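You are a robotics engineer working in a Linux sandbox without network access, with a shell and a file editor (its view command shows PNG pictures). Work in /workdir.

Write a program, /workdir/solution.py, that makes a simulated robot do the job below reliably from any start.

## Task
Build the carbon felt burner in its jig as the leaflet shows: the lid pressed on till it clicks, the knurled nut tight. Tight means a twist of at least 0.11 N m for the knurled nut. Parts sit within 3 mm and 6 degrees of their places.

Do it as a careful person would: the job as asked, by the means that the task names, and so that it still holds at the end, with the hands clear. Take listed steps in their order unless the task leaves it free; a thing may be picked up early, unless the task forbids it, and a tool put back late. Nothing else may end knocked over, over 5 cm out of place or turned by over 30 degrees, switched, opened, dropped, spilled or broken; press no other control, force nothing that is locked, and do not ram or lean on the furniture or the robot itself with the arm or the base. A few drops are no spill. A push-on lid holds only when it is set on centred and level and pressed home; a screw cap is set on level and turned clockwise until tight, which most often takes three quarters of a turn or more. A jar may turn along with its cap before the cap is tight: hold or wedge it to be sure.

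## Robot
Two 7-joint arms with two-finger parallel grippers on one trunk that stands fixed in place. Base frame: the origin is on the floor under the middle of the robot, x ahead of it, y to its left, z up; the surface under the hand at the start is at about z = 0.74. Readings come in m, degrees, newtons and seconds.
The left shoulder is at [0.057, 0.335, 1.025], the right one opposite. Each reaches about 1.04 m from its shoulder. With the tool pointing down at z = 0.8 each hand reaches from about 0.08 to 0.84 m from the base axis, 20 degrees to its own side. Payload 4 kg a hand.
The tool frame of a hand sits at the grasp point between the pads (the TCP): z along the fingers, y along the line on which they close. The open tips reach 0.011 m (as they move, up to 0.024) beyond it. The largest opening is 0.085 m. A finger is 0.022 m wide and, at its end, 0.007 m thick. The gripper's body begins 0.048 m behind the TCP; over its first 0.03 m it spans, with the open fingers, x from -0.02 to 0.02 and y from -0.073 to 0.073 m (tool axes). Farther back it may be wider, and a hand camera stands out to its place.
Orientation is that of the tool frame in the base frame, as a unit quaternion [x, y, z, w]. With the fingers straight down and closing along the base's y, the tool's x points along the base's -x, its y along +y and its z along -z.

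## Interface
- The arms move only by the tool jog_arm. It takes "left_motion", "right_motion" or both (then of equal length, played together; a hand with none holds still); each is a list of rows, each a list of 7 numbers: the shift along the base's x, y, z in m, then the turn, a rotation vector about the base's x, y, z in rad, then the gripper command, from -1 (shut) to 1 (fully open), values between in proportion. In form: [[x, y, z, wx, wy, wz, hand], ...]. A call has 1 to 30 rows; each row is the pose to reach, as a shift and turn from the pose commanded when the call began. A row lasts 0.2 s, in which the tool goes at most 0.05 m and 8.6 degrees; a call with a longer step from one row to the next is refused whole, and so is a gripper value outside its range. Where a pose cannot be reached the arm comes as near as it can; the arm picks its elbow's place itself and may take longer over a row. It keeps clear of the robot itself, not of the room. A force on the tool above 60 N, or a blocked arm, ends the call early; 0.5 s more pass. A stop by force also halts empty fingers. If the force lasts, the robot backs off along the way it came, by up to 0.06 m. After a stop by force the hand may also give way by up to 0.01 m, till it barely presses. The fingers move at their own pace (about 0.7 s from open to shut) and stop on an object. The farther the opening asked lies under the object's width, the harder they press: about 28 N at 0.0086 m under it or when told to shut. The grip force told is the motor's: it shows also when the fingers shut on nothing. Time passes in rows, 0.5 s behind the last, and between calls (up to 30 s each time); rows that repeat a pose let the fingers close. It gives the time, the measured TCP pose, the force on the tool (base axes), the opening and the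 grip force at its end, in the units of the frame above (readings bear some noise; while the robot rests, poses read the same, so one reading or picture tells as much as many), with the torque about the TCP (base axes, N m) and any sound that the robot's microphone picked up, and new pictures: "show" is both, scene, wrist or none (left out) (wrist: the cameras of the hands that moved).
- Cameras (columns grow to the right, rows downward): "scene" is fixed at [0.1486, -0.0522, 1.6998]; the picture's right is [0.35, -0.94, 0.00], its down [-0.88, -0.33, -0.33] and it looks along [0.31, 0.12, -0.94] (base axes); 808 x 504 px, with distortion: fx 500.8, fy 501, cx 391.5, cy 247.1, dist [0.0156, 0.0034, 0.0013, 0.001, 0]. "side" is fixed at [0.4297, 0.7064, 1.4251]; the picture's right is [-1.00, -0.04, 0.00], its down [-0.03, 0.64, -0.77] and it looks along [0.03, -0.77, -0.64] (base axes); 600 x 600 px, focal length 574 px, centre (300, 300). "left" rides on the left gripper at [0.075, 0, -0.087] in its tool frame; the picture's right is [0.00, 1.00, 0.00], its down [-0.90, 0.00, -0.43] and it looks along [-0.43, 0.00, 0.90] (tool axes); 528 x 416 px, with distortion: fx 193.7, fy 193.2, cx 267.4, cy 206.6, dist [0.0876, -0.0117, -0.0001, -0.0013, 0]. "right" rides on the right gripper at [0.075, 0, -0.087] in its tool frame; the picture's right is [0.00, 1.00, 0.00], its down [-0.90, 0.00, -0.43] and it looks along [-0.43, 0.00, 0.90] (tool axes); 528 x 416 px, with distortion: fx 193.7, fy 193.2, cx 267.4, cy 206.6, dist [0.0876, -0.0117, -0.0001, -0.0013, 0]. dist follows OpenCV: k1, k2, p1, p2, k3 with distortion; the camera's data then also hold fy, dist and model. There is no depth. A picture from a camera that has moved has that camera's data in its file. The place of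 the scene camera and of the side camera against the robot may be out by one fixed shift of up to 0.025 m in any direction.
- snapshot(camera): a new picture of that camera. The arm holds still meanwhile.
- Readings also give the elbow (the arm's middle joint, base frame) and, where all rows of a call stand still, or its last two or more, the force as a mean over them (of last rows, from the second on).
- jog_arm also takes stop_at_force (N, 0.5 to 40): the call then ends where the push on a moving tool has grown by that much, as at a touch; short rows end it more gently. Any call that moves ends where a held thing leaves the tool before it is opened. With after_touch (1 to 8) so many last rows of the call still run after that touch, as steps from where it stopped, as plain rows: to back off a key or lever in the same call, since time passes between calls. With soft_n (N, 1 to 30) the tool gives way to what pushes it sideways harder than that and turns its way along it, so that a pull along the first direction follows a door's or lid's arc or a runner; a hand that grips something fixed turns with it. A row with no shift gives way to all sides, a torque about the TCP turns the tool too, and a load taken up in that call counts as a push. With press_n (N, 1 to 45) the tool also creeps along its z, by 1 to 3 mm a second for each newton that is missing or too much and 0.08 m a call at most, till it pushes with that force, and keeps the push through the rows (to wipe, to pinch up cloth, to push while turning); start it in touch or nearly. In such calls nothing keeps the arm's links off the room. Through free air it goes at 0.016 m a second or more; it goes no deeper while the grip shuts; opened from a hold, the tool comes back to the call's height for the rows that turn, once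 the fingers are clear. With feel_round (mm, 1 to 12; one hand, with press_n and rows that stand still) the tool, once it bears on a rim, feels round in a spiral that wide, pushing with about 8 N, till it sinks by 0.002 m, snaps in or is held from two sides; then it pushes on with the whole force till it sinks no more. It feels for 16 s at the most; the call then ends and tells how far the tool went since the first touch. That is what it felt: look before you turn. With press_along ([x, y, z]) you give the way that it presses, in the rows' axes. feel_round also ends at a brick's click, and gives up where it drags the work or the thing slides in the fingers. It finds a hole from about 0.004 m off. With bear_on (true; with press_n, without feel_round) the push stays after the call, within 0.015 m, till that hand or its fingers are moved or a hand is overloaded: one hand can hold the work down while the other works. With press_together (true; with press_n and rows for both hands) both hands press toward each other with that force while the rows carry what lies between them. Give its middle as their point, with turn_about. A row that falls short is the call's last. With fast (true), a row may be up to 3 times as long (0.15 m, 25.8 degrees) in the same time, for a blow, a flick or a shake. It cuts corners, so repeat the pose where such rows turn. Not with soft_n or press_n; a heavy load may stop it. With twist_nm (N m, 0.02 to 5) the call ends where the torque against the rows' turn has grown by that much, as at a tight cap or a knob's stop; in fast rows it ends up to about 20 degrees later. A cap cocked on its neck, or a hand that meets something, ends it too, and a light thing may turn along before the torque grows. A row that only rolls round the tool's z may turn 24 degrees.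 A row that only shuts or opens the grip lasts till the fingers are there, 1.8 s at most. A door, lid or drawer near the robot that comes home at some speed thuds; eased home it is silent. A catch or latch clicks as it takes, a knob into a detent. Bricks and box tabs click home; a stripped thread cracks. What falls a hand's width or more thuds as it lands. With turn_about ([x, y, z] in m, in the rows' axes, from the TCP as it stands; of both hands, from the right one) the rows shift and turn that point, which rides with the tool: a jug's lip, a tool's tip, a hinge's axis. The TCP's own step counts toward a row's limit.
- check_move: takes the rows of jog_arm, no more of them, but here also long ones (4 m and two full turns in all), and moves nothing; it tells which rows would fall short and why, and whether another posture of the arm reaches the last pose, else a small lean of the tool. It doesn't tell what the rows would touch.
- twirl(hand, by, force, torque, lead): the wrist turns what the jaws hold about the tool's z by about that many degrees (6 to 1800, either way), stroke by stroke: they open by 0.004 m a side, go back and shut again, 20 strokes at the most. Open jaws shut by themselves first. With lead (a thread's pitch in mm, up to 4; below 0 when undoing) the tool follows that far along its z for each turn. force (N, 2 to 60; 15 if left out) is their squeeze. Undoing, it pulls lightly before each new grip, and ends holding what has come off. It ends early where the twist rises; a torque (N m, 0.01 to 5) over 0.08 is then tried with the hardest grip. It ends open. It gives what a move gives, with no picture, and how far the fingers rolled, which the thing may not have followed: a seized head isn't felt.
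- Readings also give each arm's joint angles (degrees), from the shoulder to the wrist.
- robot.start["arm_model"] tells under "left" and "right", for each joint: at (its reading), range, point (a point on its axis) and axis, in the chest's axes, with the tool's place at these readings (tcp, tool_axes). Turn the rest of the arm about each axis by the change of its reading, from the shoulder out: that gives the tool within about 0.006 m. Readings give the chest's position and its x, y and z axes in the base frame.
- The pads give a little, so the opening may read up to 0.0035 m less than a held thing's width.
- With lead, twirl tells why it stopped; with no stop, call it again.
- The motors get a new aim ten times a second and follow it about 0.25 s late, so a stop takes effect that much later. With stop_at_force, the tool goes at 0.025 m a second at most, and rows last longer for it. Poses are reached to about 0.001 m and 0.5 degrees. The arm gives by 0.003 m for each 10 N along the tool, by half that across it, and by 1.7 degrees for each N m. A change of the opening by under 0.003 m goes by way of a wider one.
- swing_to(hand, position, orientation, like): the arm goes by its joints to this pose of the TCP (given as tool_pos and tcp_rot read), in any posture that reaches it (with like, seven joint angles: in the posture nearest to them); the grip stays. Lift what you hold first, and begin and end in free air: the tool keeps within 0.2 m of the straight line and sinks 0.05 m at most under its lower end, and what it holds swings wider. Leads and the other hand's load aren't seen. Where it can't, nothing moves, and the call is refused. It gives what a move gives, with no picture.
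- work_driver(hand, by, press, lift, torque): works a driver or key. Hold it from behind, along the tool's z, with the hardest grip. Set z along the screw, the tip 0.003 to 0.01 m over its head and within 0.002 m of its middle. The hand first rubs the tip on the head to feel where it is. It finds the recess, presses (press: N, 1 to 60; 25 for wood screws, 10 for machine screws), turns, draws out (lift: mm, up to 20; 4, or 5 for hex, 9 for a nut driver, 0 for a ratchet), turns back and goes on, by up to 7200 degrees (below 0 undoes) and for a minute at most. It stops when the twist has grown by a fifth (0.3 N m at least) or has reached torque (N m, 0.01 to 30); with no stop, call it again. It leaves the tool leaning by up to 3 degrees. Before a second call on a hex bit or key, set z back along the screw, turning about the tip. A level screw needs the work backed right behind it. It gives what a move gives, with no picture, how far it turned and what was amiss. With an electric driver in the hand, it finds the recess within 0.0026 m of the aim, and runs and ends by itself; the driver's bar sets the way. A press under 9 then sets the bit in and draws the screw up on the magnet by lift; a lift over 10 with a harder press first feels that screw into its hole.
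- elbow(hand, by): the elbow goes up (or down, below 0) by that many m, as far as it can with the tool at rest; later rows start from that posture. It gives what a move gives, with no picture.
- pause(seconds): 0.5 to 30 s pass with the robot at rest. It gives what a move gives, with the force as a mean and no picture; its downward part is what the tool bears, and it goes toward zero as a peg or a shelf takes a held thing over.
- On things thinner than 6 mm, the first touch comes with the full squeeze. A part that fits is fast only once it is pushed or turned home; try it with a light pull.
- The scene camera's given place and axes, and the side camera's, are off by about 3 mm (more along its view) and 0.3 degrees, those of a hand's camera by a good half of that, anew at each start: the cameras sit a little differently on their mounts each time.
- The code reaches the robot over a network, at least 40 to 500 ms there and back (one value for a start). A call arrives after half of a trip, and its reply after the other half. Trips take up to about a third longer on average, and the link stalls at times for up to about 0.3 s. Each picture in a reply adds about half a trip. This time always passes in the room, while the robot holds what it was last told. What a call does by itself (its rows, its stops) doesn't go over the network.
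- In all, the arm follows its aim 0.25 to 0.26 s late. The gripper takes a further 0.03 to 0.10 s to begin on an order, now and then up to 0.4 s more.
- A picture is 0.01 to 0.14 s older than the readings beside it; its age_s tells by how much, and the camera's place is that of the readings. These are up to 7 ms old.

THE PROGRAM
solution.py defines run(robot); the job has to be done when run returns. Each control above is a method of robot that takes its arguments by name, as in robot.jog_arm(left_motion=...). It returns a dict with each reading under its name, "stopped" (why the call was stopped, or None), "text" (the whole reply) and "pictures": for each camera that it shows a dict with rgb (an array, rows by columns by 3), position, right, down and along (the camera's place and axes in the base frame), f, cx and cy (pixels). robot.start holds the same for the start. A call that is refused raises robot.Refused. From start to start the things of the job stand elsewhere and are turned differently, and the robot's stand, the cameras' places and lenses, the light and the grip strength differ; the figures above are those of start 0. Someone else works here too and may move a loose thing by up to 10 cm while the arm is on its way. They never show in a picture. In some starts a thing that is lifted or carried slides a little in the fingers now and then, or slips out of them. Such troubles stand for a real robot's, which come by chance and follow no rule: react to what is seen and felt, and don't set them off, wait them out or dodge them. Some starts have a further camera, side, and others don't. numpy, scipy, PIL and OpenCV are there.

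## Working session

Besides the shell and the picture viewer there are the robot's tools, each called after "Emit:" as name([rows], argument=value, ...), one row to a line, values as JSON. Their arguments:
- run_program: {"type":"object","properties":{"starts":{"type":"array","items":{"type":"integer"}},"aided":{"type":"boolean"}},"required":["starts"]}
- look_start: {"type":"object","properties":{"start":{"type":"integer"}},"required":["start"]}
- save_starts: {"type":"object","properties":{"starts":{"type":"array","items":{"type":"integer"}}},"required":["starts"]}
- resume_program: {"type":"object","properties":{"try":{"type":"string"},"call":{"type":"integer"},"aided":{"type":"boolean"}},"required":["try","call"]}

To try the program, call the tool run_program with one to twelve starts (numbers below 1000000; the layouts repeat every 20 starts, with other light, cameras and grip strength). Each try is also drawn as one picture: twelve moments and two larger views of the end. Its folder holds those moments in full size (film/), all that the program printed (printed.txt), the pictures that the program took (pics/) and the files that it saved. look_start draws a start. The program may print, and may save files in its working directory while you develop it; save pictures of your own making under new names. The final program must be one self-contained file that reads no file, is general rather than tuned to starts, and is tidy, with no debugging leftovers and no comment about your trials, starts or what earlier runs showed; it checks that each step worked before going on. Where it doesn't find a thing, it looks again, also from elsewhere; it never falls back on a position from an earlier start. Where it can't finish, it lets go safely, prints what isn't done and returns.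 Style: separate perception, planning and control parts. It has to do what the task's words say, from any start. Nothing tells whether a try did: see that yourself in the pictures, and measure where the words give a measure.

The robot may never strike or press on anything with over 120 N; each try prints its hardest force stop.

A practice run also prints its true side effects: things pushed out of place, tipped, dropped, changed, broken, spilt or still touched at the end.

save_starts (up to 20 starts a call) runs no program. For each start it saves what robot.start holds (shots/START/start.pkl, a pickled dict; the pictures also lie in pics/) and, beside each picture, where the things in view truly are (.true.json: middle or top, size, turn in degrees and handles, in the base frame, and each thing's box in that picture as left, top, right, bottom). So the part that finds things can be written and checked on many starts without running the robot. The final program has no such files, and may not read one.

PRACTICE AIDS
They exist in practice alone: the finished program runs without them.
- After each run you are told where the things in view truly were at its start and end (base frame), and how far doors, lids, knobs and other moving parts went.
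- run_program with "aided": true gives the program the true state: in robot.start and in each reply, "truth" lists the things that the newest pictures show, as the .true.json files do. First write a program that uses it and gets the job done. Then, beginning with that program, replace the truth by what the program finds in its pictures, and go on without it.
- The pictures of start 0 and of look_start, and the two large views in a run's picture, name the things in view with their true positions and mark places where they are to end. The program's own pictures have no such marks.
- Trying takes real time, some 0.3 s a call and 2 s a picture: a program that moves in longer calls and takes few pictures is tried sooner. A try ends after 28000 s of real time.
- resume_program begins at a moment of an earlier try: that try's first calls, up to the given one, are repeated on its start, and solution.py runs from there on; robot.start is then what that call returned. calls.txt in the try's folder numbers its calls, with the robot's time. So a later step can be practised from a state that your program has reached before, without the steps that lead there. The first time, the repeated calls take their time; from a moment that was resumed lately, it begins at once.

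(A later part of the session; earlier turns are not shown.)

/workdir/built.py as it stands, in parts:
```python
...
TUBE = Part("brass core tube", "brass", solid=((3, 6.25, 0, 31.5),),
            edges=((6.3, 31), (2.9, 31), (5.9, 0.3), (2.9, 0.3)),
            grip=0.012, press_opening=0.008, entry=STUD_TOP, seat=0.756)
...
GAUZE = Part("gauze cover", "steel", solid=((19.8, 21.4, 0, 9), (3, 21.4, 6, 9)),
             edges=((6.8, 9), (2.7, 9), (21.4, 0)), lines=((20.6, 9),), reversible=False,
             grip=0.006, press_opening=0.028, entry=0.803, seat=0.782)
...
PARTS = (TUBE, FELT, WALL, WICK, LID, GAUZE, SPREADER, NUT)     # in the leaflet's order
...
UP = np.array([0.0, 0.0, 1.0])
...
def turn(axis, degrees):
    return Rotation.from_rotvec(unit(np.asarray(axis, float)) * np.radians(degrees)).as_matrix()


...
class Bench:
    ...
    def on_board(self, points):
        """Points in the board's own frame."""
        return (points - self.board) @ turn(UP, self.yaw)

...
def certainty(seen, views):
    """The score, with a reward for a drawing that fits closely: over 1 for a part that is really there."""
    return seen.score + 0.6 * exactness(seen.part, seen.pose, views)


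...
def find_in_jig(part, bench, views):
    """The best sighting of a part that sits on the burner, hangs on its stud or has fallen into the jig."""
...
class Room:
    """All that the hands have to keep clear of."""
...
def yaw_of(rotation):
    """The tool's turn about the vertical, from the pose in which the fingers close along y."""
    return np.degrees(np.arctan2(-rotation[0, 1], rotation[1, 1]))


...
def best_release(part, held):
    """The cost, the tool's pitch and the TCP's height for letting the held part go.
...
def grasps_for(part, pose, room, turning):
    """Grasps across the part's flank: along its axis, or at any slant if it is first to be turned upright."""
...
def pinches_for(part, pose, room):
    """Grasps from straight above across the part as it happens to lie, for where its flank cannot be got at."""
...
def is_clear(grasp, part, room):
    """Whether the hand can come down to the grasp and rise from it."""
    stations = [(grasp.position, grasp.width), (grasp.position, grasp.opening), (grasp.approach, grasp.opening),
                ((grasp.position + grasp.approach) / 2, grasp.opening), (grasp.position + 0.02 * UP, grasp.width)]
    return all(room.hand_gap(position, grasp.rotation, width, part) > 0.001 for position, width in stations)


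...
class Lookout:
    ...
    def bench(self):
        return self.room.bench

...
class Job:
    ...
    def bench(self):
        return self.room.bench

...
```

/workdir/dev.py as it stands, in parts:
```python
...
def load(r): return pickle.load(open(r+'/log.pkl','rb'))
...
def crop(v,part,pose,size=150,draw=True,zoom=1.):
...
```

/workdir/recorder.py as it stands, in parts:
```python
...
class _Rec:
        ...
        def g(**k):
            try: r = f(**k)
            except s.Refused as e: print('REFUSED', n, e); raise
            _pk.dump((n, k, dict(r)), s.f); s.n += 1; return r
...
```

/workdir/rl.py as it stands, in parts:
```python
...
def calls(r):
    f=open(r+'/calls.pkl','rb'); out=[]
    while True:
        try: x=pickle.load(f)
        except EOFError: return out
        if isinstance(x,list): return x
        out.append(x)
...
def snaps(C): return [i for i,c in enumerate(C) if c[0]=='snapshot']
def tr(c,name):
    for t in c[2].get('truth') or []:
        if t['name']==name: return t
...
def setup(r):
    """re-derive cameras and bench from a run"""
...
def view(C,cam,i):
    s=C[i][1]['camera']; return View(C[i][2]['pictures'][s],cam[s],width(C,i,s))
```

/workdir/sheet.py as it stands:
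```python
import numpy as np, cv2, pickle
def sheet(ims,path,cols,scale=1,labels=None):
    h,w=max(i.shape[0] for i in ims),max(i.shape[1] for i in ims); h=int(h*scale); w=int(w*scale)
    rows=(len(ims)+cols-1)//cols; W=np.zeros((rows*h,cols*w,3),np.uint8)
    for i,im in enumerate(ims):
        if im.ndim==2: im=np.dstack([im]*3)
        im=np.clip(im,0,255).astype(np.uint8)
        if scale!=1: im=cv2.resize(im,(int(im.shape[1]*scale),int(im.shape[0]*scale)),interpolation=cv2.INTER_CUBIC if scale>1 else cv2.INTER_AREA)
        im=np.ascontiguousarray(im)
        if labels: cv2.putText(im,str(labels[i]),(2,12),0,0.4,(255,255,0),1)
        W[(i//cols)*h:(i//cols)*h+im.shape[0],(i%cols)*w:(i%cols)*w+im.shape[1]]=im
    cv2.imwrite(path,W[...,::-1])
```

```bash
cd /workdir; cat src/c_view.py src/e_fit.py src/f_bench.py; cat x_stress.py; cat recorder.py
```

```text
# ======================================================================================
# Perception: pictures
# ======================================================================================

CAMERA_IN_TOOL = np.array([0.075, 0.0, -0.087])
CAMERA_AXES_IN_TOOL = np.array([[0.0, 1.0, 0.0], [-0.9026, 0.0, -0.4305], [-0.4305, 0.0, 0.9026]])
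PACKING = 4096


def packed(image):
    """An image of values within 8 of zero, in half the memory; sample() unpacks it."""
    return np.round(image * PACKING).astype(np.int16)


def sample(image, uv, how=cv2.INTER_LINEAR):
    """The image's values at pixel positions of any shape; zero outside of it."""
    flat = np.asarray(uv, np.float32).reshape(-1, 2)
    count = len(flat)
    grid = np.concatenate([flat, np.zeros((512 - count % 512, 2), np.float32)]).reshape(-1, 512, 2)
    values = cv2.remap(image, grid, None, how)
    if image.dtype == np.int16:
        values = values * np.float32(1 / PACKING)
    return values.reshape((-1,) + image.shape[2:])[:count].reshape(uv.shape[:-1] + image.shape[2:])


def blur(image, sigma):
    return cv2.GaussianBlur(image, (0, 0), sigma)


def masked_blur(image, mask, sigma):
    weight = mask.astype(np.float32)
    return blur(image * weight, sigma) / (blur(weight, sigma) + 1e-4)


def ramp(value, low, high):
    """0 at low, 1 at high, flat beyond."""
    return np.clip((value - low) / (high - low), 0, 1)


@dataclass
class Camera:
    """What is learnt about a hand's camera in the course of the job."""
    mount: np.ndarray = field(default_factory=lambda: np.zeros(6))      # shift and turn in its own axes
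    offset: np.ndarray = field(default_factory=lambda: np.zeros(3))     # from its told place to the arm's reading
    wood: np.ndarray = None                                             # the colours of board and mat
    mat: np.ndarray = None


class View:
    """A picture of a hand's camera, with the camera's pose and the pixels that the gripper leaves free."""

    def __init__(self, picture, camera, width):
        self.camera = camera
        self.rgb = np.asarray(picture["rgb"])[..., :3]
        self.focal = np.array([picture["f"], picture.get("fy", picture["f"])], float)
        self.principal = np.array([picture["cx"], picture["cy"]], float)
        self.distortion = np.array(picture.get("dist", np.zeros(5)), float)
        left, _, right = np.linalg.svd(np.array([picture["right"], picture["down"], picture["along"]], float))
        self.told_axes, self.told_position = left @ right, np.array(picture["position"], float)
        self.tool_rotation = self.told_axes.T @ CAMERA_AXES_IN_TOOL
        self.set_mount(camera.mount)
        self.free = self._free_pixels(width)

    @property
    def tool_position(self):
        return self.told_position + self.camera.offset - self.tool_rotation @ CAMERA_IN_TOOL

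    def set_mount(self, mount):
        self.position = self.told_position + self.camera.offset + mount[:3] @ self.told_axes
        self.axes = Rotation.from_rotvec(-mount[3:]).as_matrix() @ self.told_axes

    def project(self, points):
        local = (points - self.position) @ self.axes.T
        depth = np.maximum(local[..., 2], 0.004)
        x, y = np.clip(local[..., 0] / depth, -2, 2), np.clip(local[..., 1] / depth, -2, 2)
        k1, k2, p1, p2, k3 = self.distortion
        r2 = np.minimum(x * x + y * y, 3.2)
        gain = 1 + r2 * (k1 + r2 * (k2 + r2 * k3))
        bent = np.stack([x * gain + 2 * p1 * x * y + p2 * (r2 + 2 * x * x),
                         y * gain + 2 * p2 * x * y + p1 * (r2 + 2 * y * y)], -1)
        return bent * self.focal + self.principal

    def sees(self, points):
        return sample(self.free, self.project(points), cv2.INTER_NEAREST) > 0

    def _free_pixels(self, width):
        free = np.ones(self.rgb.shape[:2], np.uint8)
        for hull in gripper_hulls(width):
            mix = np.linspace(0, 1, 5)[:, None, None, None]
            points = (mix * hull[:, None] + (1 - mix) * hull).reshape(-1, 3)
            uv = self.project(self.tool_position + points @ self.tool_rotation.T)
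            cv2.fillConvexPoly(free, cv2.convexHull(np.round(uv).astype(np.int32)), 0)
        return cv2.erode(free, np.ones((7, 7), np.uint8), borderValue=0)

    def colour(self):
        """Brightness, red against green and yellow against blue, as logarithms."""
        red, green, blue = cv2.split(blur(np.log(self.rgb.astype(np.float32) + 12), 0.7))
        return cv2.merge([(red + green + blue) / 3, red - green, (red + green) / 2 - blue])

    def tones(self):
        """Brightness against the wood's; hue from wood (0) to mat (1); tint, which is 0 on both."""
        colour = self.colour() - self.camera.wood.astype(np.float32)
        span = (self.camera.mat - self.camera.wood)[1:].astype(np.float32)
        hue = colour[..., 1:] @ span / (span @ span)
        tint = colour[..., 1:] @ unit(np.array([-span[1], span[0]]))
        return colour[..., 0], hue, tint

    @cached_property
    def materials(self):
        """For each material, how much each pixel looks like it."""
        light, hue, tint = self.tones()
        grey = ramp(tint, 0.02, 0.055) * ramp(hue, -0.1, 0.2)
        looks = {"brass": ramp(tint, -0.05, -0.13),
                 "brown": ramp(hue, -0.1, -0.45) * ramp(tint, -0.05, 0.0) * ramp(light, 0.0, -0.3) ** 0.25,
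                 "black": grey * ramp(light, -0.5, -0.75),
                 "white": grey * ramp(light, -0.35, 0.0),
                 "steel": grey * ramp(light, -1.0, -0.65)}
        return {name: packed(look * self.free) for name, look in looks.items()}

    @cached_property
    def gradient(self):
        """Along columns and along rows, each for the three tones."""
        light, hue, tint = self.tones()
        mixed = cv2.merge([light, 0.45 * hue, 2.0 * tint])
        return [packed(cv2.Sobel(mixed, cv2.CV_32F, 1 - k, k, ksize=1) / 2) for k in (0, 1)]

    @cached_property
    def blue(self):
        """The channel in which a steel rim is brighter than all round it."""
        return packed(self.colour() @ [1, 0, -2 / 3])

    @cached_property
    def edge_field(self):
        """Each pixel's edge direction as a doubled angle; the length nears 1 on a clean edge."""
        gx, gy = (slope * np.float32(1 / PACKING) for slope in self.gradient)
        xx, yy, xy = (blur((a * b).sum(2), 0.8) for a, b in ((gx, gx), (gy, gy), (gx, gy)))
        size = np.sqrt(xx + yy + 1e-9)
        scale = self.free / size / (size + 0.03)
        return packed(cv2.merge([(xx - yy) * scale, 2 * xy * scale]))
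# ======================================================================================
# Perception: fitting the drawing of a part to pictures
# ======================================================================================

def hidden_by(solid, points, eye):
    """Which points, in a part's own frame and in mm, the part hides from the eye."""
    ray = eye - points
    a = (ray[:, :2] ** 2).sum(1) + 1e-9
    b = (points[:, :2] * ray[:, :2]).sum(1)
    c = (points[:, :2] ** 2).sum(1)
    rise = np.where(abs(ray[:, 2]) < 1e-6, 1e-6, ray[:, 2])
    hidden = np.zeros(len(points), bool)
    for inner, outer, bottom, top in solid:
        ends = np.sort([(bottom + 0.9 - points[:, 2]) / rise, (top - 0.9 - points[:, 2]) / rise], 0).clip(0, 1)
        far = (a * ends ** 2 + 2 * b * ends + c).max(0)
        t = np.clip(-b / a, ends[0], ends[1])
        near = a * t * t + 2 * b * t + c
        hidden |= (ends[1] > ends[0]) & (far > (inner + 0.5) ** 2) & (near < (outer - 0.5) ** 2)
    return hidden


@dataclass
class Outline:
    """Points on the visible lines of a part, in the base frame."""
    points: np.ndarray
    tangents: np.ndarray
    outward: np.ndarray
    curve: np.ndarray       # which line of the drawing each point is on
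    bright: np.ndarray      # a thin bright line rather than an edge
    weight: np.ndarray


@lru_cache(maxsize=None)
def circle_points(part):
    """Rows of radius, angle, height, curve, whether it is a bright line, whether a line and an edge coincide."""
    rows = []
    for index, (radius, height) in enumerate(part.edges + part.lines):
        doubled = any(abs(radius - r) < 1 and abs(height - z) < 1 for r, z in part.edges) and \
            any(abs(radius - r) < 1 and abs(height - z) < 1 for r, z in part.lines)
        number = 2 * int(20 * np.clip(radius / part.radius / 1000, 0.4, 1))
        rows += [(radius, (k + 0.5) * 2 * np.pi / number, height, index, index >= len(part.edges), doubled)
                 for k in range(number)]
    return np.array(rows, float)


def eye_frame(part, pose, view):
    """A frame of the part whose first axis points toward the camera, and the camera in it, in mm."""
    eye = (view.position - pose.centre) * 1000
    toward = unit(eye - (eye @ pose.axis) * pose.axis + 1e-9)
    frame = np.stack([toward, np.cross(pose.axis, toward), pose.axis])
    return frame, frame @ eye + part.height * 500 * UP


def outline(part, pose, view):
    frame, eye = eye_frame(part, pose, view)
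    half = part.height * 500
    radius, angle, height, curve, bright, doubled = circle_points(part).T
    facing = (height - half) * (eye[2] - half) > 0
    rows = np.c_[radius, angle, height, curve, bright, np.where(facing, 1, 0.5), 0 * angle]
    rows = rows[(doubled == 0) | (facing == (bright > 0))]
    _, radius, bottom, top = part.solid[0]
    if eye[0] > 3 * radius:
        number = int(np.clip(5 * (top - bottom) / radius, 2, 12))
        flanks = [(radius, side * np.arccos(radius / eye[0]), height, curve[-1] + 1, 0, 0.7, 1)
                  for side in (-1, 1) for height in np.linspace(bottom, top, number + 2)[1:-1]]
        rows = np.vstack([rows, flanks])
    outward = np.stack([np.cos(rows[:, 1]), np.sin(rows[:, 1]), np.zeros(len(rows))], 1)
    local = rows[:, :1] * outward + rows[:, 2:3] * UP
    shown = ~hidden_by(part.solid + part.cover, local, eye)
    rows, outward, local = rows[shown], outward[shown], local[shown]
    tangents = np.where(rows[:, 6:] > 0, UP, outward[:, [1, 0, 2]] * [-1, 1, 0])
    return Outline(pose.centre + (local - half * UP) @ frame / 1000, tangents @ frame, outward @ frame,
                   rows[:, 3].astype(int), rows[:, 4] > 0, rows[:, 5])


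def image_normals(view, points, tangents):
    uv = view.project(points)
    along = unit(view.project(points + 1e-4 * tangents) - uv + 1e-12)
    return uv, np.stack([-along[..., 1], along[..., 0]], -1)


def edge_offsets(view, points, tangents, reach, bright=False):
    """For each point: the pixels to the best edge across it, its clarity, and pixels per metre of shift."""
    uv, normal = image_normals(view, points, tangents)
    steps = np.arange(-reach - 0.25, reach + 0.3, 0.25)
    line = uv[:, None] + steps[None, :, None] * normal[:, None]
    gx, gy = (sample(g, line, cv2.INTER_CUBIC) for g in view.gradient)
    strength = np.linalg.norm(gx * normal[:, None, :1] + gy * normal[:, None, 1:], axis=2)
    if np.any(bright):
        middle, left, right = (sample(view.blue, line[bright] + k * normal[bright, None], cv2.INTER_CUBIC)
                               for k in (0, -1.5, 1.5))
        strength[bright] = np.maximum(middle - (left + right) / 2, 0)
    inner = strength[:, 1:-1]
    peaks = (inner >= strength[:, :-2]) & (inner > strength[:, 2:])
    appeal = peaks * np.sqrt(inner) * np.exp(-(steps[1:-1] / reach) ** 2)
    best, row = appeal.argmax(1) + 1, np.arange(len(uv))
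    before, peak, after = (strength[row, best + k] for k in (-1, 0, 1))
    found = (appeal.max(1) > 0) & (sample(view.free, uv, cv2.INTER_NEAREST) > 0)
    offset = steps[best] + 0.125 * (before - after) / np.minimum(before - 2 * peak + after, -1e-9)
    gain = np.stack([((view.project(points + 1e-5 * e) - uv) * normal).sum(1) * 1e5 for e in np.eye(3)], 1)
    return np.where(found, offset, 0), found * peak ** 2 / (peak ** 2 + 0.04 ** 2), gain


def refine_pose(part, pose, views, shift=(0.005, 0.005, 0.003), lean=(0.2, 0.2, 0.2),
                reaches=(3, 2.5, 2, 1.5, 1.5, 1.2, 1.2)):
    """Moves the drawing onto the edges in the views; shift and lean say how far it may be off."""
    curves = len(part.edges) + len(part.lines) + 1
    spread = np.r_[shift, lean, [0.0001] * curves] + 1e-8
    moved = np.zeros(len(spread))
    for reach in reaches:
        normal, pull = np.diag(spread ** -2), -moved / spread ** 2
        for view in views:
            shape = outline(part, pose, view)
            points = shape.points + shape.outward * moved[6:][shape.curve, None]
            offset, clarity, gain = edge_offsets(view, points, shape.tangents, reach, shape.bright)
            jacobian = np.c_[gain, np.cross(points - pose.centre, gain),
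                             np.eye(curves)[shape.curve] * (gain * shape.outward).sum(1, keepdims=True)]
            weight = shape.weight * clarity / (1 + (offset / (0.4 * reach)) ** 2)
            normal += jacobian.T @ (jacobian * weight[:, None])
            pull += jacobian.T @ (weight * offset)
        step = np.linalg.solve(normal, pull)
        moved += step
        pose = Pose(pose.centre + step[:3], Rotation.from_rotvec(step[3:6]).apply(pose.axis))
    return pose


RING = np.array([heading(15 * k + 7.5) for k in range(24)])


def surface_points(part, pose, view):
    """Points on the part's end face and flank, with how squarely the camera sees each."""
    frame, eye = eye_frame(part, pose, view)
    inner, outer, bottom, top = part.solid[-1] if eye[2] > part.height * 500 else part.solid[0]
    level = top if eye[2] > part.height * 500 else bottom
    face = RING * (inner + outer) / 2 + level * UP
    _, radius, bottom, top = part.solid[0]
    near = RING[RING[:, 0] > 0.5] * radius
    flank = np.vstack([near + (bottom + share * (top - bottom)) * UP for share in (0.25, 0.5, 0.75)])
    slant = abs(unit(eye - level * UP))
    weight = np.r_[np.full(len(face), slant[2] ** 2), np.full(len(flank), 0.5 * slant[0] ** 2)]
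    return pose.centre + (np.vstack([face, flank]) / 1000 - part.height / 2 * UP) @ frame, weight


def surround_pixels(part, pose, view):
    """Pixels just outside of the part's silhouette."""
    gap = 0.001 + 3 * np.linalg.norm(view.position - pose.centre) / view.focal[0]
    ends = np.vstack([RING * (part.radius + gap) + side * (part.height + gap) / 2 * UP for side in (-1, 1)])
    uv = view.project(pose.centre + ends @ frame_about(pose.axis)).astype(np.float32)
    return cv2.convexHull(uv)[:, 0]


def exactness(part, pose, views):
    """The share of the drawing that lies on an edge to within a fraction of a pixel."""
    hits, weights = [], []
    for view in views:
        shape = outline(part, pose, view)
        offset, clarity, _ = edge_offsets(view, shape.points, shape.tangents, 1.5, shape.bright)
        hits.append(clarity * np.exp(-(offset / 0.7) ** 2))
        weights.append(shape.weight * view.sees(shape.points) + 1e-9)
    return np.average(np.concatenate(hits), weights=np.concatenate(weights))


def match(part, pose, views, shifts=np.zeros((1, 3))):
    """How well the part at this pose, moved by each of the shifts, explains the views: about 0 to 1.5."""
    totals, counts = np.zeros((3, len(shifts))), np.full((3, len(shifts)), 1e-6)
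    for view in views:
        slide = (view.project(pose.centre + shifts) - view.project(pose.centre))[:, None].astype(np.float32)
        shape = outline(part, pose, view)
        uv, normal = image_normals(view, shape.points, shape.tangents)
        doubled = np.stack([normal[:, 0] ** 2 - normal[:, 1] ** 2, 2 * normal[:, 0] * normal[:, 1]], 1)
        looks = view.materials[part.material]
        surface, squareness = surface_points(part, pose, view)
        surface, outside = view.project(surface), surround_pixels(part, pose, view)
        terms = ((uv, shape.weight, (sample(view.edge_field, uv + slide) * doubled).sum(2)),
                 (surface, squareness, sample(looks, surface + slide)),
                 (outside, np.ones(len(outside)), sample(looks, outside + slide)))
        for k, (pixels, weight, values) in enumerate(terms):
            totals[k] += values @ weight
            counts[k] += np.maximum(sample(view.free, pixels + slide, cv2.INTER_NEAREST) @ weight, 0.3 * weight.sum())
    edges, inside, outside = totals / counts
    return edges + 0.6 * (inside - outside)
# ======================================================================================
# Perception: the board, the jig and the leaflet
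# ======================================================================================

@dataclass
class Bench:
    """The things that stay where they are."""
    board: np.ndarray           # the middle of the board, at z = 0
    yaw: float
    tin: np.ndarray             # the foot of the tin's axis, at z = 0
    leaflet: tuple = None       # the middle of its lower edge, and the direction in which it leans away
    built: list = field(default_factory=list)       # the parts that are in the burner

    def on_board(self, points):
        """Points in the board's own frame."""
        return (points - self.board) @ turn(UP, self.yaw)

    def height(self, points, margin=0.0):
        """The top of the table, board or jig under each point."""
        local = self.on_board(points)[..., :2]
        from_tin = abs(local - self.on_board(self.tin)[:2]).max(-1)
        return np.where(from_tin < JIG_HALF + margin, JIG_TOP,
                        np.where((abs(local) < BOARD_HALF + margin).all(-1), BOARD_TOP, TABLE_TOP))

    def in_jig(self, points):
        return abs(self.on_board(points) - self.on_board(self.tin))[..., :2].max(-1) < TIN_HALF

    def ground(self, points):
        """What a loose part could rest on under each point: the height, with the burner as it now stands."""
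        inside = self.in_jig(points)
        top = np.where(inside, TUBE.seat, self.height(points))
        if inside.any():
            radius = 1000 * np.linalg.norm((points - self.tin)[..., :2], axis=-1)
            for part in [TIN] + self.built:
                for inner, outer, _, high in part.solid:
                    over = (radius > inner - 1) & (radius < outer + 1)
                    top = np.where(over, np.maximum(top, part.seat + high / 1000), top)
        return top

    def leaflet_gap(self, points):
        """How far each point is from the leaflet's wedge; negative inside."""
        if self.leaflet is None:
            return np.ones(points.shape[:-1])
        foot, away = self.leaflet
        lean = np.radians(LEAFLET_LEAN)
        relative = points - foot
        before = relative[..., 2] * np.sin(lean) - relative @ away * np.cos(lean)
        beside = abs(relative @ np.cross(UP, away)) - LEAFLET_HALF
        return np.maximum(np.maximum(before, beside), points[..., 2] - LEAFLET_TOP)


class Plan:
    """A grid over the table, for laying pictures onto level planes."""

    def __init__(self, step, x=(0.12, 0.95), y=(-0.6, 0.6)):
        self.step = step
        self.points = np.stack(np.broadcast_arrays(np.arange(*x, step)[:, None], np.arange(*y, step), 0.0), -1)

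    def lay(self, views, picture_of, height):
        """The mean over the views of picture_of(view) at each grid point, and how much it was seen."""
        points = self.points + np.asarray(height)[..., None] * UP
        total = weights = 0
        for view in views:
            uv = view.project(points)
            weight = sample(view.free, uv, cv2.INTER_NEAREST) * 0.08 / ((points - view.position) ** 2).sum(-1)
            total, weights = total + weight * sample(picture_of(view), uv), weights + weight
        return (total / (weights + 1e-6)).astype(np.float32), weights

    def best_pattern(self, image, pattern, size, yaws):
        """The place and yaw at which pattern(x, y), which reaches size from its middle, fits the image best."""
        reach = np.arange(-int(size / self.step), int(size / self.step) + 1) * self.step
        local = np.stack(np.broadcast_arrays(reach[:, None], reach, 0.0), -1)
        best = (-np.inf,)
        for yaw in yaws:
            kernel = pattern(*np.moveaxis(local @ turn(UP, yaw), -1, 0)[:2]).astype(np.float32)
            fit = cv2.filter2D(image, -1, kernel / abs(kernel).sum(), borderType=cv2.BORDER_CONSTANT)
            best = max(best, (float(fit.max()), int(fit.argmax()), yaw))
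        return best[0], self.points.reshape(-1, 3)[best[1]].copy(), float(best[2])


def rectangle(x, y, half):
    return ((abs(x) < half[0]) & (abs(y) < half[1])).astype(float)


def find_bench(views):
    """The board as a patch of wood colour of its size, and the tin as the grey square on it; or None."""
    plan = Plan(0.003)
    warmth, seen = plan.lay(views, lambda view: view.colour()[..., 1:].sum(-1), BOARD_TOP)
    seen = seen > 0
    wood = (ramp(warmth - np.percentile(warmth[seen], 30), 0.25, 0.45) * 2 - 1) * seen
    _, board, yaw = plan.best_pattern(
        wood, lambda x, y: rectangle(x, y, BOARD_HALF) * 2 - rectangle(x, y, BOARD_HALF + 0.02),
        0.28, range(-90, 90, 2))
    bench = Bench(board, yaw, board)
    inside = (abs(bench.on_board(plan.points)[..., :2]) < BOARD_HALF - 0.004).all(-1)
    fit, bench.tin, _ = plan.best_pattern(
        (-wood * inside).astype(np.float32),
        lambda x, y: rectangle(x, y, (TIN_HALF,) * 2) * 2 - rectangle(x, y, (0.05, 0.05)), 0.075, [yaw])
    return bench if wood[inside].mean() > 0.5 and fit > 0.5 else None


def learn_colours(camera, views, bench):
    """Notes how the board and the mat round it look to this camera."""
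    plan = Plan(0.006)
    beyond = (abs(bench.on_board(plan.points)[..., :2]) - BOARD_HALF).max(-1)
    for name, area in (("wood", beyond < -0.01), ("mat", (beyond > 0.015) & (beyond < 0.06))):
        points = plan.points[area] + BOARD_TOP * UP
        colours = [sample(view.colour(), view.project(points))[view.sees(points)] for view in views]
        setattr(camera, name, np.median(np.vstack(colours), 0))


def refine_board(bench, views):
    """Fits the board's upper edges."""
    along = np.linspace(-0.95, 0.95, 40)
    sides = [(np.eye(3)[k] * side * BOARD_HALF[k] + np.outer(along * BOARD_HALF[1 - k], np.eye(3)[1 - k]),
              np.tile(np.eye(3)[1 - k], (len(along), 1))) for k in (0, 1) for side in (-1, 1)]
    local, directions = (np.vstack(column) for column in zip(*sides))
    for reach in (6, 4, 3, 2):
        rotation = turn(UP, bench.yaw)
        arms, tangents = local @ rotation.T, directions @ rotation.T
        normal, pull = np.diag([1e4, 1e4, 1e2]), np.zeros(3)
        for view in views:
            offset, clarity, gain = edge_offsets(view, bench.board + arms + BOARD_TOP * UP, tangents, reach)
            jacobian = np.c_[gain[:, :2], np.cross(arms, gain)[:, 2]]
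            weight = clarity / (1 + (offset / (0.4 * reach)) ** 2)
            normal += jacobian.T @ (jacobian * weight[:, None])
            pull += jacobian.T @ (weight * offset)
        step = np.linalg.solve(normal, pull)
        bench.board, bench.yaw = bench.board + [step[0], step[1], 0], bench.yaw + np.degrees(step[2])


def find_leaflet(views):
    """The leaflet by its lower edge, where white paper begins on the table; or None."""
    plan = Plan(0.003)
    white, seen = plan.lay(views, lambda view: view.materials["white"], TABLE_TOP)
    fit, foot, yaw = plan.best_pattern(
        ((2 * white - 1) * (seen > 0)).astype(np.float32),
        lambda x, y: rectangle(x - 0.006, y, (0.006, LEAFLET_HALF)) * 2 - rectangle(x, y, (0.012, LEAFLET_HALF + 0.03)),
        0.25, range(-45, 46))
    return (foot + TABLE_TOP * UP - 0.005 * heading(yaw), heading(yaw)) if fit > 0.45 else None

_carry = Job.carry; _build_in = Job.build_in; _done = set()
def _rng(job, part, k): return np.random.default_rng([int(abs(job.bench.board[0]) * 1e7), PARTS.index(part), k])
def _truth(hand, part):
    hand.look(); return [(t['centre'], t['tilt']) for t in hand.reply.get('truth') or [] if t['name'] == part.name]
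def _faulty(self, hand, part, grasp):
    rng = _rng(self, part, 0)
    if part in _done or rng.random() > RATE[PARTS.index(part)]: return _carry(self, hand, part, grasp)
    _done.add(part)
    start, end = np.r_[hand.aim[:2], TRAVEL_HEIGHT], self.bench.tin + TRAVEL_HEIGHT * UP
    u = rng.random()
    hand.move(hand.aim + 0.02 * UP, pace=0.006)
    if u < 0.3: hand.move(np.r_[start[:2], rng.uniform(hand.aim[2], TRAVEL_HEIGHT)], pace=0.025)
    else: hand.travel(end + (start - end) * (rng.random() if u < 0.85 else 0.05 * rng.random()), TOOL_DOWN, pace=0.025)
    w = hand.opening; hand.grip(grasp.opening); hand.grip(w)
    note('INJECT', part.name, hand.position - self.bench.tin, _truth(hand, part))
    raise Dropped(hand.position)
def _tipping(self, part):
    if part is SPREADER and _rng(self, part, 1).random() < TIP:
        try:
            pose = self.lookout.locate(part)
            if pose.tilt < 1:
                self.stand_up(part, Pose(pose.centre, -pose.axis)); _done.add(part)
                note('TIPPED', [_truth(h, part) for h in self.hands.values() if not h.parked])
        except Dropped: self.room.loose.pop(part, None)
    _build_in(self, part)
Job.carry = _faulty; Job.build_in = _tipping
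RATE = (0.6, 0.3, 0.4, 0.3, 0.4, 0.5, 0.6, 0.7); TIP = 0.5


import pickle as _pk, io as _io, sys as _sys, traceback as _tb, time as _tm, resource as _rs
np.set_printoptions(suppress=True, linewidth=200)
class _Rec:
    def __init__(s, r): s._r = r; s.n = 0; s.start = r.start; s.Refused = r.Refused; s.f = open('calls.pkl', 'wb')
    def __getattr__(s, n):
        f = getattr(s._r, n)
        def g(**k):
            try: r = f(**k)
            except s.Refused as e: print('REFUSED', n, e); raise
            _pk.dump((n, k, dict(r)), s.f); s.n += 1; return r
        return g
_run = run
def run(robot):
    global note
    rec = _Rec(robot); out = _sys.stdout; _sys.stdout = buf = _io.StringIO(); _n = note; t0 = _tm.process_time()
    note = lambda *w: _n('%3d' % rec.n, *w)
    try: _run(rec)
    except Exception: print(_tb.format_exc())
    finally:
        _sys.stdout = out; open('notes.txt', 'w').write(buf.getvalue()); rec.f.close()
        print('cpu', int(_tm.process_time() - t0), 'MB', _rs.getrusage(0).ru_maxrss // 1024, buf.getvalue().strip().splitlines()[-1][:200])
```

```bash
cd /workdir; cat n.sh; cat ev.py; for d in runs/03[5-9]_* runs/02[1-3]_*; do [ -f $d/notes.txt ] && grep -H ' jig ' $d/notes.txt | cut -c1-170; done | head -60; ls case_*; cat rl.py b5.py
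```

```text
#!/bin/bash
# n.sh run [pattern]: compact notes
sed -e 's/  */ /g' -e 's/\(\.[0-9][0-9][0-9]\)[0-9]\b/\1/g' -e 's/stopped in row/row/' -e 's/; the commanded pose.*//' runs/$1/notes.txt | grep -E "${2:-.}" | cut -c1-${3:-190}
"""ev.py PREFIX: one line per dev run"""
from rl import *
import re
for r in sorted(glob.glob('runs/%s_*'%sys.argv[1])):
    if not os.path.exists(r+'/notes.txt'): print(r,'no notes'); continue
    C=calls(r); N=open(r+'/notes.txt').read(); T={}
    for c in C:
        for t in c[2].get('truth') or []: T[t['name']]=t
    F=max((np.linalg.norm(c[2].get(s+'_contact_force',[0])),i) for i,c in enumerate(C) for s in SIDES if not (c[1].get('press_n',0)>20))
    odd=[(p.name[-5:],T[p.name]['tilt']) for p in PARTS if p.name in T and T[p.name].get('tilt',0)>2]
    inc=[' '.join(l.split()[:2]) for l in N.splitlines() if re.search(r'SLID|DROP|STUCK|FAIL|felt \[|jig|REFUS|undo|Stopped|Error|press [346]|tighten \S+ False',l)]
    snd=[(i,c[2]['heard']) for i,c in enumerate(C) if c[2].get('heard')]
    print(r[5:],'Fmax %.0f@%d'%F,odd or '',snd,inc,'searches',len({l.split()[0] for l in N.splitlines() if ' search ' in l}),'setdowns',N.count('set down'))
runs/037_start220/notes.txt:673   jig knurled nut [0.4622 0.0061 0.7885] [ 0.8024 -0.414   0.4298] 0.55 0.74
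runs/038_start242/notes.txt:311   jig brass flame spreader [0.5074 0.0126 0.7719] [0.9047 0.0032 0.4261] 0.48 0.75
runs/038_start243/notes.txt:384 STAGE brass core tube jig 60 [ 0.4072 -0.0094  0.7582] 0.0335
runs/038_start249/notes.txt:318 STAGE knurled nut jig 90 [0.425  0.0057 0.7616] 0.012
runs/038_start252/notes.txt:293 STAGE knurled nut jig 75 [0.418  0.0162 0.7616] 0.012
runs/038_start253/notes.txt:480   jig brass flame spreader [0.4543 0.0055 0.7774] [ 0.8995 -0.0006  0.437 ] 0.47 0.75
runs/038_start254/notes.txt:222 STAGE knurled nut jig 75 [0.4179 0.1112 0.7616] 0.012
runs/039_start260/notes.txt:403   jig gauze cover [ 0.4489 -0.0325  0.7759] [-0.4264 -0.4518  0.7836] 0.8 1.12
runs/039_start260/notes.txt:423   jig gauze cover [ 0.449  -0.0327  0.7759] [-0.4249 -0.4541  0.7831] 0.82 1.14
runs/039_start260/notes.txt:503   jig gauze cover [ 0.449  -0.0328  0.7758] [-0.424  -0.453   0.7842] 0.82 1.14
runs/039_start265/notes.txt:103   jig brass core tube [0.4838 0.0592 0.7581] [0.4749 0.7568 0.4492] 0.36 0.62
runs/039_start265/notes.txt:171   jig brass core tube [0.4799 0.0607 0.7585] [0.4001 0.8304 0.3877] 0.36 0.61
runs/039_start268/notes.txt:103   jig brass core tube [0.425  0.05   0.7716] [-0.  0.  1.] 0.97 1.32
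runs/039_start268/notes.txt:123   jig brass core tube [0.4251 0.05   0.7714] [-0.  0.  1.] 0.97 1.32
runs/039_start268/notes.txt:143   jig brass core tube [0.425  0.05   0.7715] [-0. -0.  1.] 0.98 1.33
runs/039_start268/notes.txt:163   jig brass core tube [0.4251 0.0501 0.7715] [-0.  0.  1.] 0.96 1.31
runs/039_start268/notes.txt:189   jig brass core tube [0.425  0.0501 0.7716] [-0.  0.  1.] 0.98 1.34
runs/039_start268/notes.txt:257   jig brass core tube [0.4249 0.05   0.7715] [-0.  0.  1.] 0.98 1.33
runs/039_start272/notes.txt:103   jig brass core tube [0.4749 0.0004 0.7715] [-0.  0.  1.] 1.01 1.4
runs/039_start272/notes.txt:123   jig brass core tube [0.4749 0.0004 0.7713] [-0.  0.  1.] 1.0 1.38
runs/039_start272/notes.txt:143   jig brass core tube [0.4747 0.0005 0.7714] [-0.  0.  1.] 1.01 1.39
runs/039_start272/notes.txt:163   jig brass core tube [0.4747 0.0004 0.7715] [-0.  0.  1.] 1.01 1.39
runs/039_start272/notes.txt:189   jig brass core tube [0.4749 0.0005 0.7715] [ 0. -0.  1.] 1.01 1.4
runs/039_start272/notes.txt:257   jig brass core tube [0.4748 0.0004 0.7713] [-0.  0.  1.] 1.0 1.38
runs/039_start273/notes.txt:127   jig brass core tube [ 0.3961 -0.0198  0.7636] [-0.4529  0.862   0.2278] 1.0 1.32
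runs/039_start273/notes.txt:147   jig brass core tube [ 0.3961 -0.0195  0.7638] [-0.4577  0.8626  0.2152] 1.0 1.32
runs/039_start273/notes.txt:167   jig brass core tube [ 0.3961 -0.0197  0.7636] [-0.4573  0.8601  0.226 ] 1.01 1.33
runs/039_start273/notes.txt:187   jig brass core tube [ 0.3961 -0.0195  0.7636] [-0.4528  0.863   0.2241] 1.01 1.33
runs/039_start273/notes.txt:218   jig brass core tube [ 0.3962 -0.0197  0.7637] [-0.4498  0.8588  0.2455] 1.0 1.31
runs/039_start273/notes.txt:286   jig brass core tube [ 0.3961 -0.0197  0.7637] [-0.4463  0.8585  0.2525] 0.99 1.29
runs/039_start274/notes.txt:155   jig carbon felt coil [0.4779 0.1008 0.7712] [-0.1816 -0.0701  0.9809] 0.96 1.18
case_260.pkl
case_273.pkl
from dev import *
def calls(r):
    f=open(r+'/calls.pkl','rb'); out=[]
    while True:
        try: x=pickle.load(f)
        except EOFError: return out
        if isinstance(x,list): return x
        out.append(x)
def cams(r):
    import re
    out={}
    for l in open(r+'/notes.txt'):
        m=re.match(r'\s*\d+ (left|right) offset \[(.*?)\] mount \[(.*?)\]',l)
        if m: out[m.group(1)]=np.array(m.group(2).split(),float)/1e3
    return out
def snaps(C): return [i for i,c in enumerate(C) if c[0]=='snapshot']
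def tr(c,name):
    for t in c[2].get('truth') or []:
        if t['name']==name: return t
def width(C,i,s):
    while s+'_width' not in C[i][2]: i-=1
    return C[i][2][s+'_width']
def setup(r):
    """re-derive cameras and bench from a run"""
    f=r+'/setup.pkl'
    C=calls(r)
    if os.path.exists(f):
        cam,bench=pickle.load(open(f,'rb')); bench.built=[]; return C,cam,bench
    off=cams(r); cam={s:Camera(offset=off[s]) for s in off}; S=snaps(C); bench=None; allv=[]
    for s in ('left','right'):
        idx=[i for i in S if C[i][1]['camera']==s][:10]
        V=lambda i:View(C[i][2]['pictures'][s],cam[s],width(C,i,s))
        bench=bench or find_bench([V(idx[0])])
        cam[s].mount=calibrate_mount([V(i) for i in idx[1:6]],bench)
        own=[V(i) for i in idx]; learn_colours(cam[s],own,bench); allv+=own
    refine_board(bench,allv); bench.leaflet=find_leaflet(allv)
    idx=[i for i in S if C[i][1]['camera']=='right'][10:12]
    bench.tin=measure_tin(bench,[View(C[i][2]['pictures']['right'],cam['right'],width(C,i,'right')) for i in idx])
    pickle.dump((cam,bench),open(f,'wb')); return C,cam,bench
def view(C,cam,i):
    s=C[i][1]['camera']; return View(C[i][2]['pictures'][s],cam[s],width(C,i,s))
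from rl import *
def looks(name,filt=lambda t:True):
    for f in sorted(glob.glob('looks/*.pkl')):
        cam,bench,L=pickle.load(open(f,'rb'))
        for l in L:
            if l['name']==name and filt(l['truth']):
                yield f[6:-4],l['n'],l['truth'],[View(p,cam[s],w) for p,s,w in l['views']],bench
if __name__=='__main__':
    from collections import Counter
    c=Counter()
    for f in sorted(glob.glob('looks/*.pkl')):
        for l in pickle.load(open(f,'rb'))[2]: c[l['name'],int(round(l['truth']['tilt']/30)*30)]+=1
    print(sorted(c.items()))
```

```bash
cd /workdir; cat dev.py; cat > c1.py <<'E'
from rl import *
import re
from multiprocessing import Pool
cases=[('037_start220',673,7),('038_start242',311,6),('038_start253',480,6),('039_start260',403,5),('039_start265',103,0),('039_start268',103,0),('039_start273',127,0),('039_start274',155,1)]
def go(c):
    r,n,b=c; C,cam,bench=setup('runs/'+r)
    idx=[i for i in snaps(C) if i<n][-5:]; V=[view(C,cam,i) for i in idx]
    bench.built=list(PARTS[:b]); out=[]
    for p in PARTS[b:]:
        s=find_in_jig(p,bench,V)
        out.append('%s %s d%.0f z%.3f t%d s%.2f c%.2f'%(r,p.name[-8:],np.linalg.norm((s.pose.centre-bench.tin)[:2])*1e3,s.pose.centre[2],s.pose.tilt,s.score,certainty(s,V)))
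    return '\n'.join(out)
with Pool(3) as P:
    for o in P.imap(go,cases): print(o,flush=True)
E
time python3 c1.py
```

```text
import glob,pickle,sys,time,os
src='\n\n'.join(open(f).read() for f in sorted(glob.glob('/workdir/src/*.py')))
open('/workdir/built.py','w').write(src.rstrip()+'\n')
from built import *
from sheet import sheet
np.set_printoptions(precision=2,suppress=True,linewidth=200)
def load(r): return pickle.load(open(r+'/log.pkl','rb'))
def mk(l,cam): return View(l['pic'],cam,l['read'][l['side']+'_width'])
def truth(L):
    T={}
    for l in L:
        for t in l['truth'] or []: T.setdefault(t['name'],t)
    return T
R8=sorted(glob.glob('/workdir/runs/008_*')); R7=sorted(glob.glob('/workdir/runs/007_*'))
def crop(v,part,pose,size=150,draw=True,zoom=1.):
    uv=v.project(pose.centre); h=(max(part.radius*2,part.height)*0.92/np.linalg.norm(v.position-pose.centre)*193+3)*zoom; sc=size/2/h
    im=cv2.warpAffine(v.rgb,np.array([[sc,0,size/2-uv[0]*sc],[0,sc,size/2-uv[1]*sc]]),(size,size),flags=cv2.INTER_CUBIC)
    im=((im/255.)**.75*255).astype(np.uint8)
    if draw:
        o=outline(part,pose,v)
        for p,b,s in zip((v.project(o.points)-uv)*sc+size/2,o.bright,v.sees(o.points)):
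            x,y=np.round(p).astype(int)
            if s and 0<=x<size-1 and 0<=y<size-1: im[y:y+2,x:x+2]=(255,0,255) if b else (0,255,0)
    return im
def tof(l,name):
    for t in l['truth'] or []:
        if t['name']==name: return t
037_start220 rled nut d14 z0.788 t64 s0.56 c0.76
038_start242 spreader d25 z0.796 t65 s0.42 c0.63
038_start242 rled nut d25 z0.796 t63 s0.48 c0.73
038_start253 spreader d25 z0.795 t64 s0.39 c0.57
038_start253 rled nut d24 z0.796 t63 s0.48 c0.71
039_start260 ze cover d40 z0.772 t25 s0.87 c1.15
039_start260 spreader d0 z0.783 t180 s0.54 c0.74
039_start260 rled nut d14 z0.776 t89 s0.54 c0.76
039_start265 ore tube d13 z0.758 t63 s0.36 c0.62
039_start265 elt coil d34 z0.785 t65 s0.33 c0.55
039_start265 ner wall d8 z0.773 t46 s0.53 c0.65
039_start265 ick ring d2 z0.760 t0 s0.65 c0.83
039_start265 rner lid d2 z0.756 t0 s0.56 c0.74
039_start265 ze cover d1 z0.755 t180 s0.64 c0.79
039_start265 spreader d33 z0.776 t65 s0.46 c0.71
039_start265 rled nut d38 z0.764 t71 s0.58 c0.81
039_start268 ore tube d0 z0.772 t0 s0.98 c1.32
039_start268 elt coil d34 z0.786 t65 s0.32 c0.54
039_start268 ner wall d6 z0.771 t15 s0.52 c0.64
039_start268 ick ring d2 z0.760 t0 s0.64 c0.81
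039_start268 rner lid d3 z0.759 t0 s0.54 c0.71
039_start268 ze cover d0 z0.755 t0 s0.66 c0.78
039_start268 spreader d33 z0.776 t65 s0.46 c0.69
039_start268 rled nut d37 z0.763 t70 s0.60 c0.81
039_start273 ore tube d35 z0.764 t76 s1.00 c1.32
039_start273 elt coil d33 z0.785 t65 s0.32 c0.54
039_start273 ner wall d6 z0.771 t47 s0.56 c0.70
039_start273 ick ring d0 z0.757 t0 s0.65 c0.86
039_start273 rner lid d3 z0.759 t0 s0.52 c0.69
039_start273 ze cover d0 z0.752 t180 s0.64 c0.77
039_start273 spreader d35 z0.765 t90 s0.80 c0.99
039_start273 rled nut d37 z0.762 t51 s0.57 c0.80
Still running in the background as job /tmp/bash_jobs.1000/f69f58888309 (pid 21440).
```

```bash
cd /workdir; cat /tmp/bash_jobs.1000/f69f58888309/stdout | tail -8; cat > c2.py <<'E'
from rl import *
for n,part in (('273',TUBE),('260',GAUZE)):
    x=pickle.load(open('case_%s.pkl'%n,'rb')); bench,pose=x[:2]; room=Room(bench)
    print(n,bench.on_board(pose.centre)-bench.on_board(bench.tin),pose.axis@turn(UP,bench.yaw),[p.name for p in bench.built])
    for nm,G in (('flank',grasps_for(part,pose,room,True)),('pinch',pinches_for(part,pose,room))):
        ok=[g for g in G if is_clear(g,part,room)]
        print(nm,len(G),len(ok),[(int(yaw_of(g.rotation)),round(g.width,4),round(g.cost,1),g.held.centre*1e3,g.held.axis,round(best_release(part,g.held)[0],1)) for g in sorted(ok,key=lambda g:g.cost)[:4]])
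E
python3 c2.py; ls runs/039_start273 runs/039_start273/film runs/039_start260/film; python3 - <<'E'
from rl import *
np.set_printoptions(precision=4)
for r,nm in (('273','brass core tube'),('260','gauze cover')):
    C=calls('runs/039_start'+r)
    L=[tr(c,nm) for c in C if tr(c,nm)]
    print(L[-1])
E
```

```text
039_start273 rled nut d37 z0.762 t51 s0.57 c0.80
039_start274 elt coil d3 z0.770 t10 s0.96 c1.18
039_start274 ner wall d3 z0.771 t0 s0.42 c0.56
039_start274 ick ring d5 z0.760 t0 s0.64 c0.80
039_start274 rner lid d5 z0.756 t0 s0.58 c0.72
039_start274 ze cover d31 z0.781 t64 s0.46 c0.67
039_start274 spreader d34 z0.774 t65 s0.46 c0.71
039_start274 rled nut d27 z0.764 t64 s0.62 c0.90
273 [-0.03 -0.02  0.76] [-0.45  0.86  0.23] []
flank 0 0 []
pinch 0 0 []
260 [-0.03 -0.03  0.77] [-0.29 -0.32  0.9 ] ['brass core tube', 'carbon felt coil', 'drilled inner wall', 'white wick ring', 'brown burner lid']
flank 276 203 [(43, 0.0428, np.float64(2.2), array([-5.  ,  0.  , 17.13]), array([ 0.31,  0.  , -0.95]), np.float64(1.0)), (-136, 0.0428, np.float64(2.2), array([ 5.  ,  0.  , 17.13]), array([-0.31,  0.  , -0.95]), np.float64(1.0)), (43, 0.0428, np.float64(2.3), array([-4.  ,  0.  , 17.88]), array([ 0.21,  0.  , -0.98]), np.float64(0.6)), (-136, 0.0428, np.float64(2.3), array([ 4.  ,  0.  , 17.88]), array([-0.21,  0.  , -0.98]), np.float64(0.6))]
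pinch 8 8 [(45, np.float64(0.0429), np.float64(0.3), array([-2.  ,  0.  , 19.36]), array([ 0.43, -0.02, -0.9 ]), np.float64(1.0)), (-134, np.float64(0.0429), np.float64(0.3), array([ 2.  ,  0.  , 19.36]), array([-0.43,  0.02, -0.9 ]), np.float64(1.0)), (-119, np.float64(0.0432), np.float64(1.1), array([ 2.  ,  0.  , 18.32]), array([-0.42, -0.09, -0.9 ]), np.float64(1.2)), (60, np.float64(0.0432), np.float64(1.1), array([-2.  ,  0.  , 18.32]), array([ 0.42,  0.09, -0.9 ]), np.float64(1.2))]
runs/039_start260/film:
00_0s.png
01_23s.png
02_61s.png
03_114s.png
04_144s.png
05_182s.png
06_288s.png
07_354s.png
08_440s.png
09_546s.png
10_790s.png
11_922s.png

runs/039_start273:
calls.pkl
calls.txt
film
film.png
notes.txt
pics
printed.txt
setup.pkl
solution.py

runs/039_start273/film:
00_0s.png
01_31s.png
02_55s.png
03_81s.png
04_131s.png
05_156s.png
06_208s.png
07_283s.png
08_351s.png
09_490s.png
10_603s.png
11_698s.png
{'name': 'brass core tube', 'centre': [0.396, -0.02, 0.764], 'size': [0.013, 0.012, 0.032], 'yaw': 20.0, 'tilt': 102, 'foot_top_z': [0.752, 0.776]}
{'name': 'gauze cover', 'centre': [0.449, -0.033, 0.776], 'size': [0.043, 0.043, 0.009], 'yaw': 38.0, 'tilt': 142, 'foot_top_z': [0.758, 0.795]}
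```

```bash
cd /workdir; cat > c3.py <<'E'
from rl import *
r='runs/039_start273'; C,cam,bench=setup(r)
idx=[i for i in snaps(C) if i<127][-5:]; V=[view(C,cam,i) for i in idx]
b,pose=pickle.load(open('case_273.pkl','rb'))[:2]
ims=[crop(v,TUBE,pose,300,False,2.0) for v in V]
r='runs/039_start260'; C,cam,bench=setup(r)
idx=[i for i in snaps(C) if i<403][-5:]; V=[view(C,cam,i) for i in idx]
b,pose=pickle.load(open('case_260.pkl','rb'))[:2]
ims2=[crop(v,GAUZE,pose,300,False,1.5) for v in V]
from PIL import Image
Image.fromarray(np.vstack([np.hstack(ims),np.hstack(ims2)])).save('c3.png')
E
python3 c3.py
```

```text
(no output)
```

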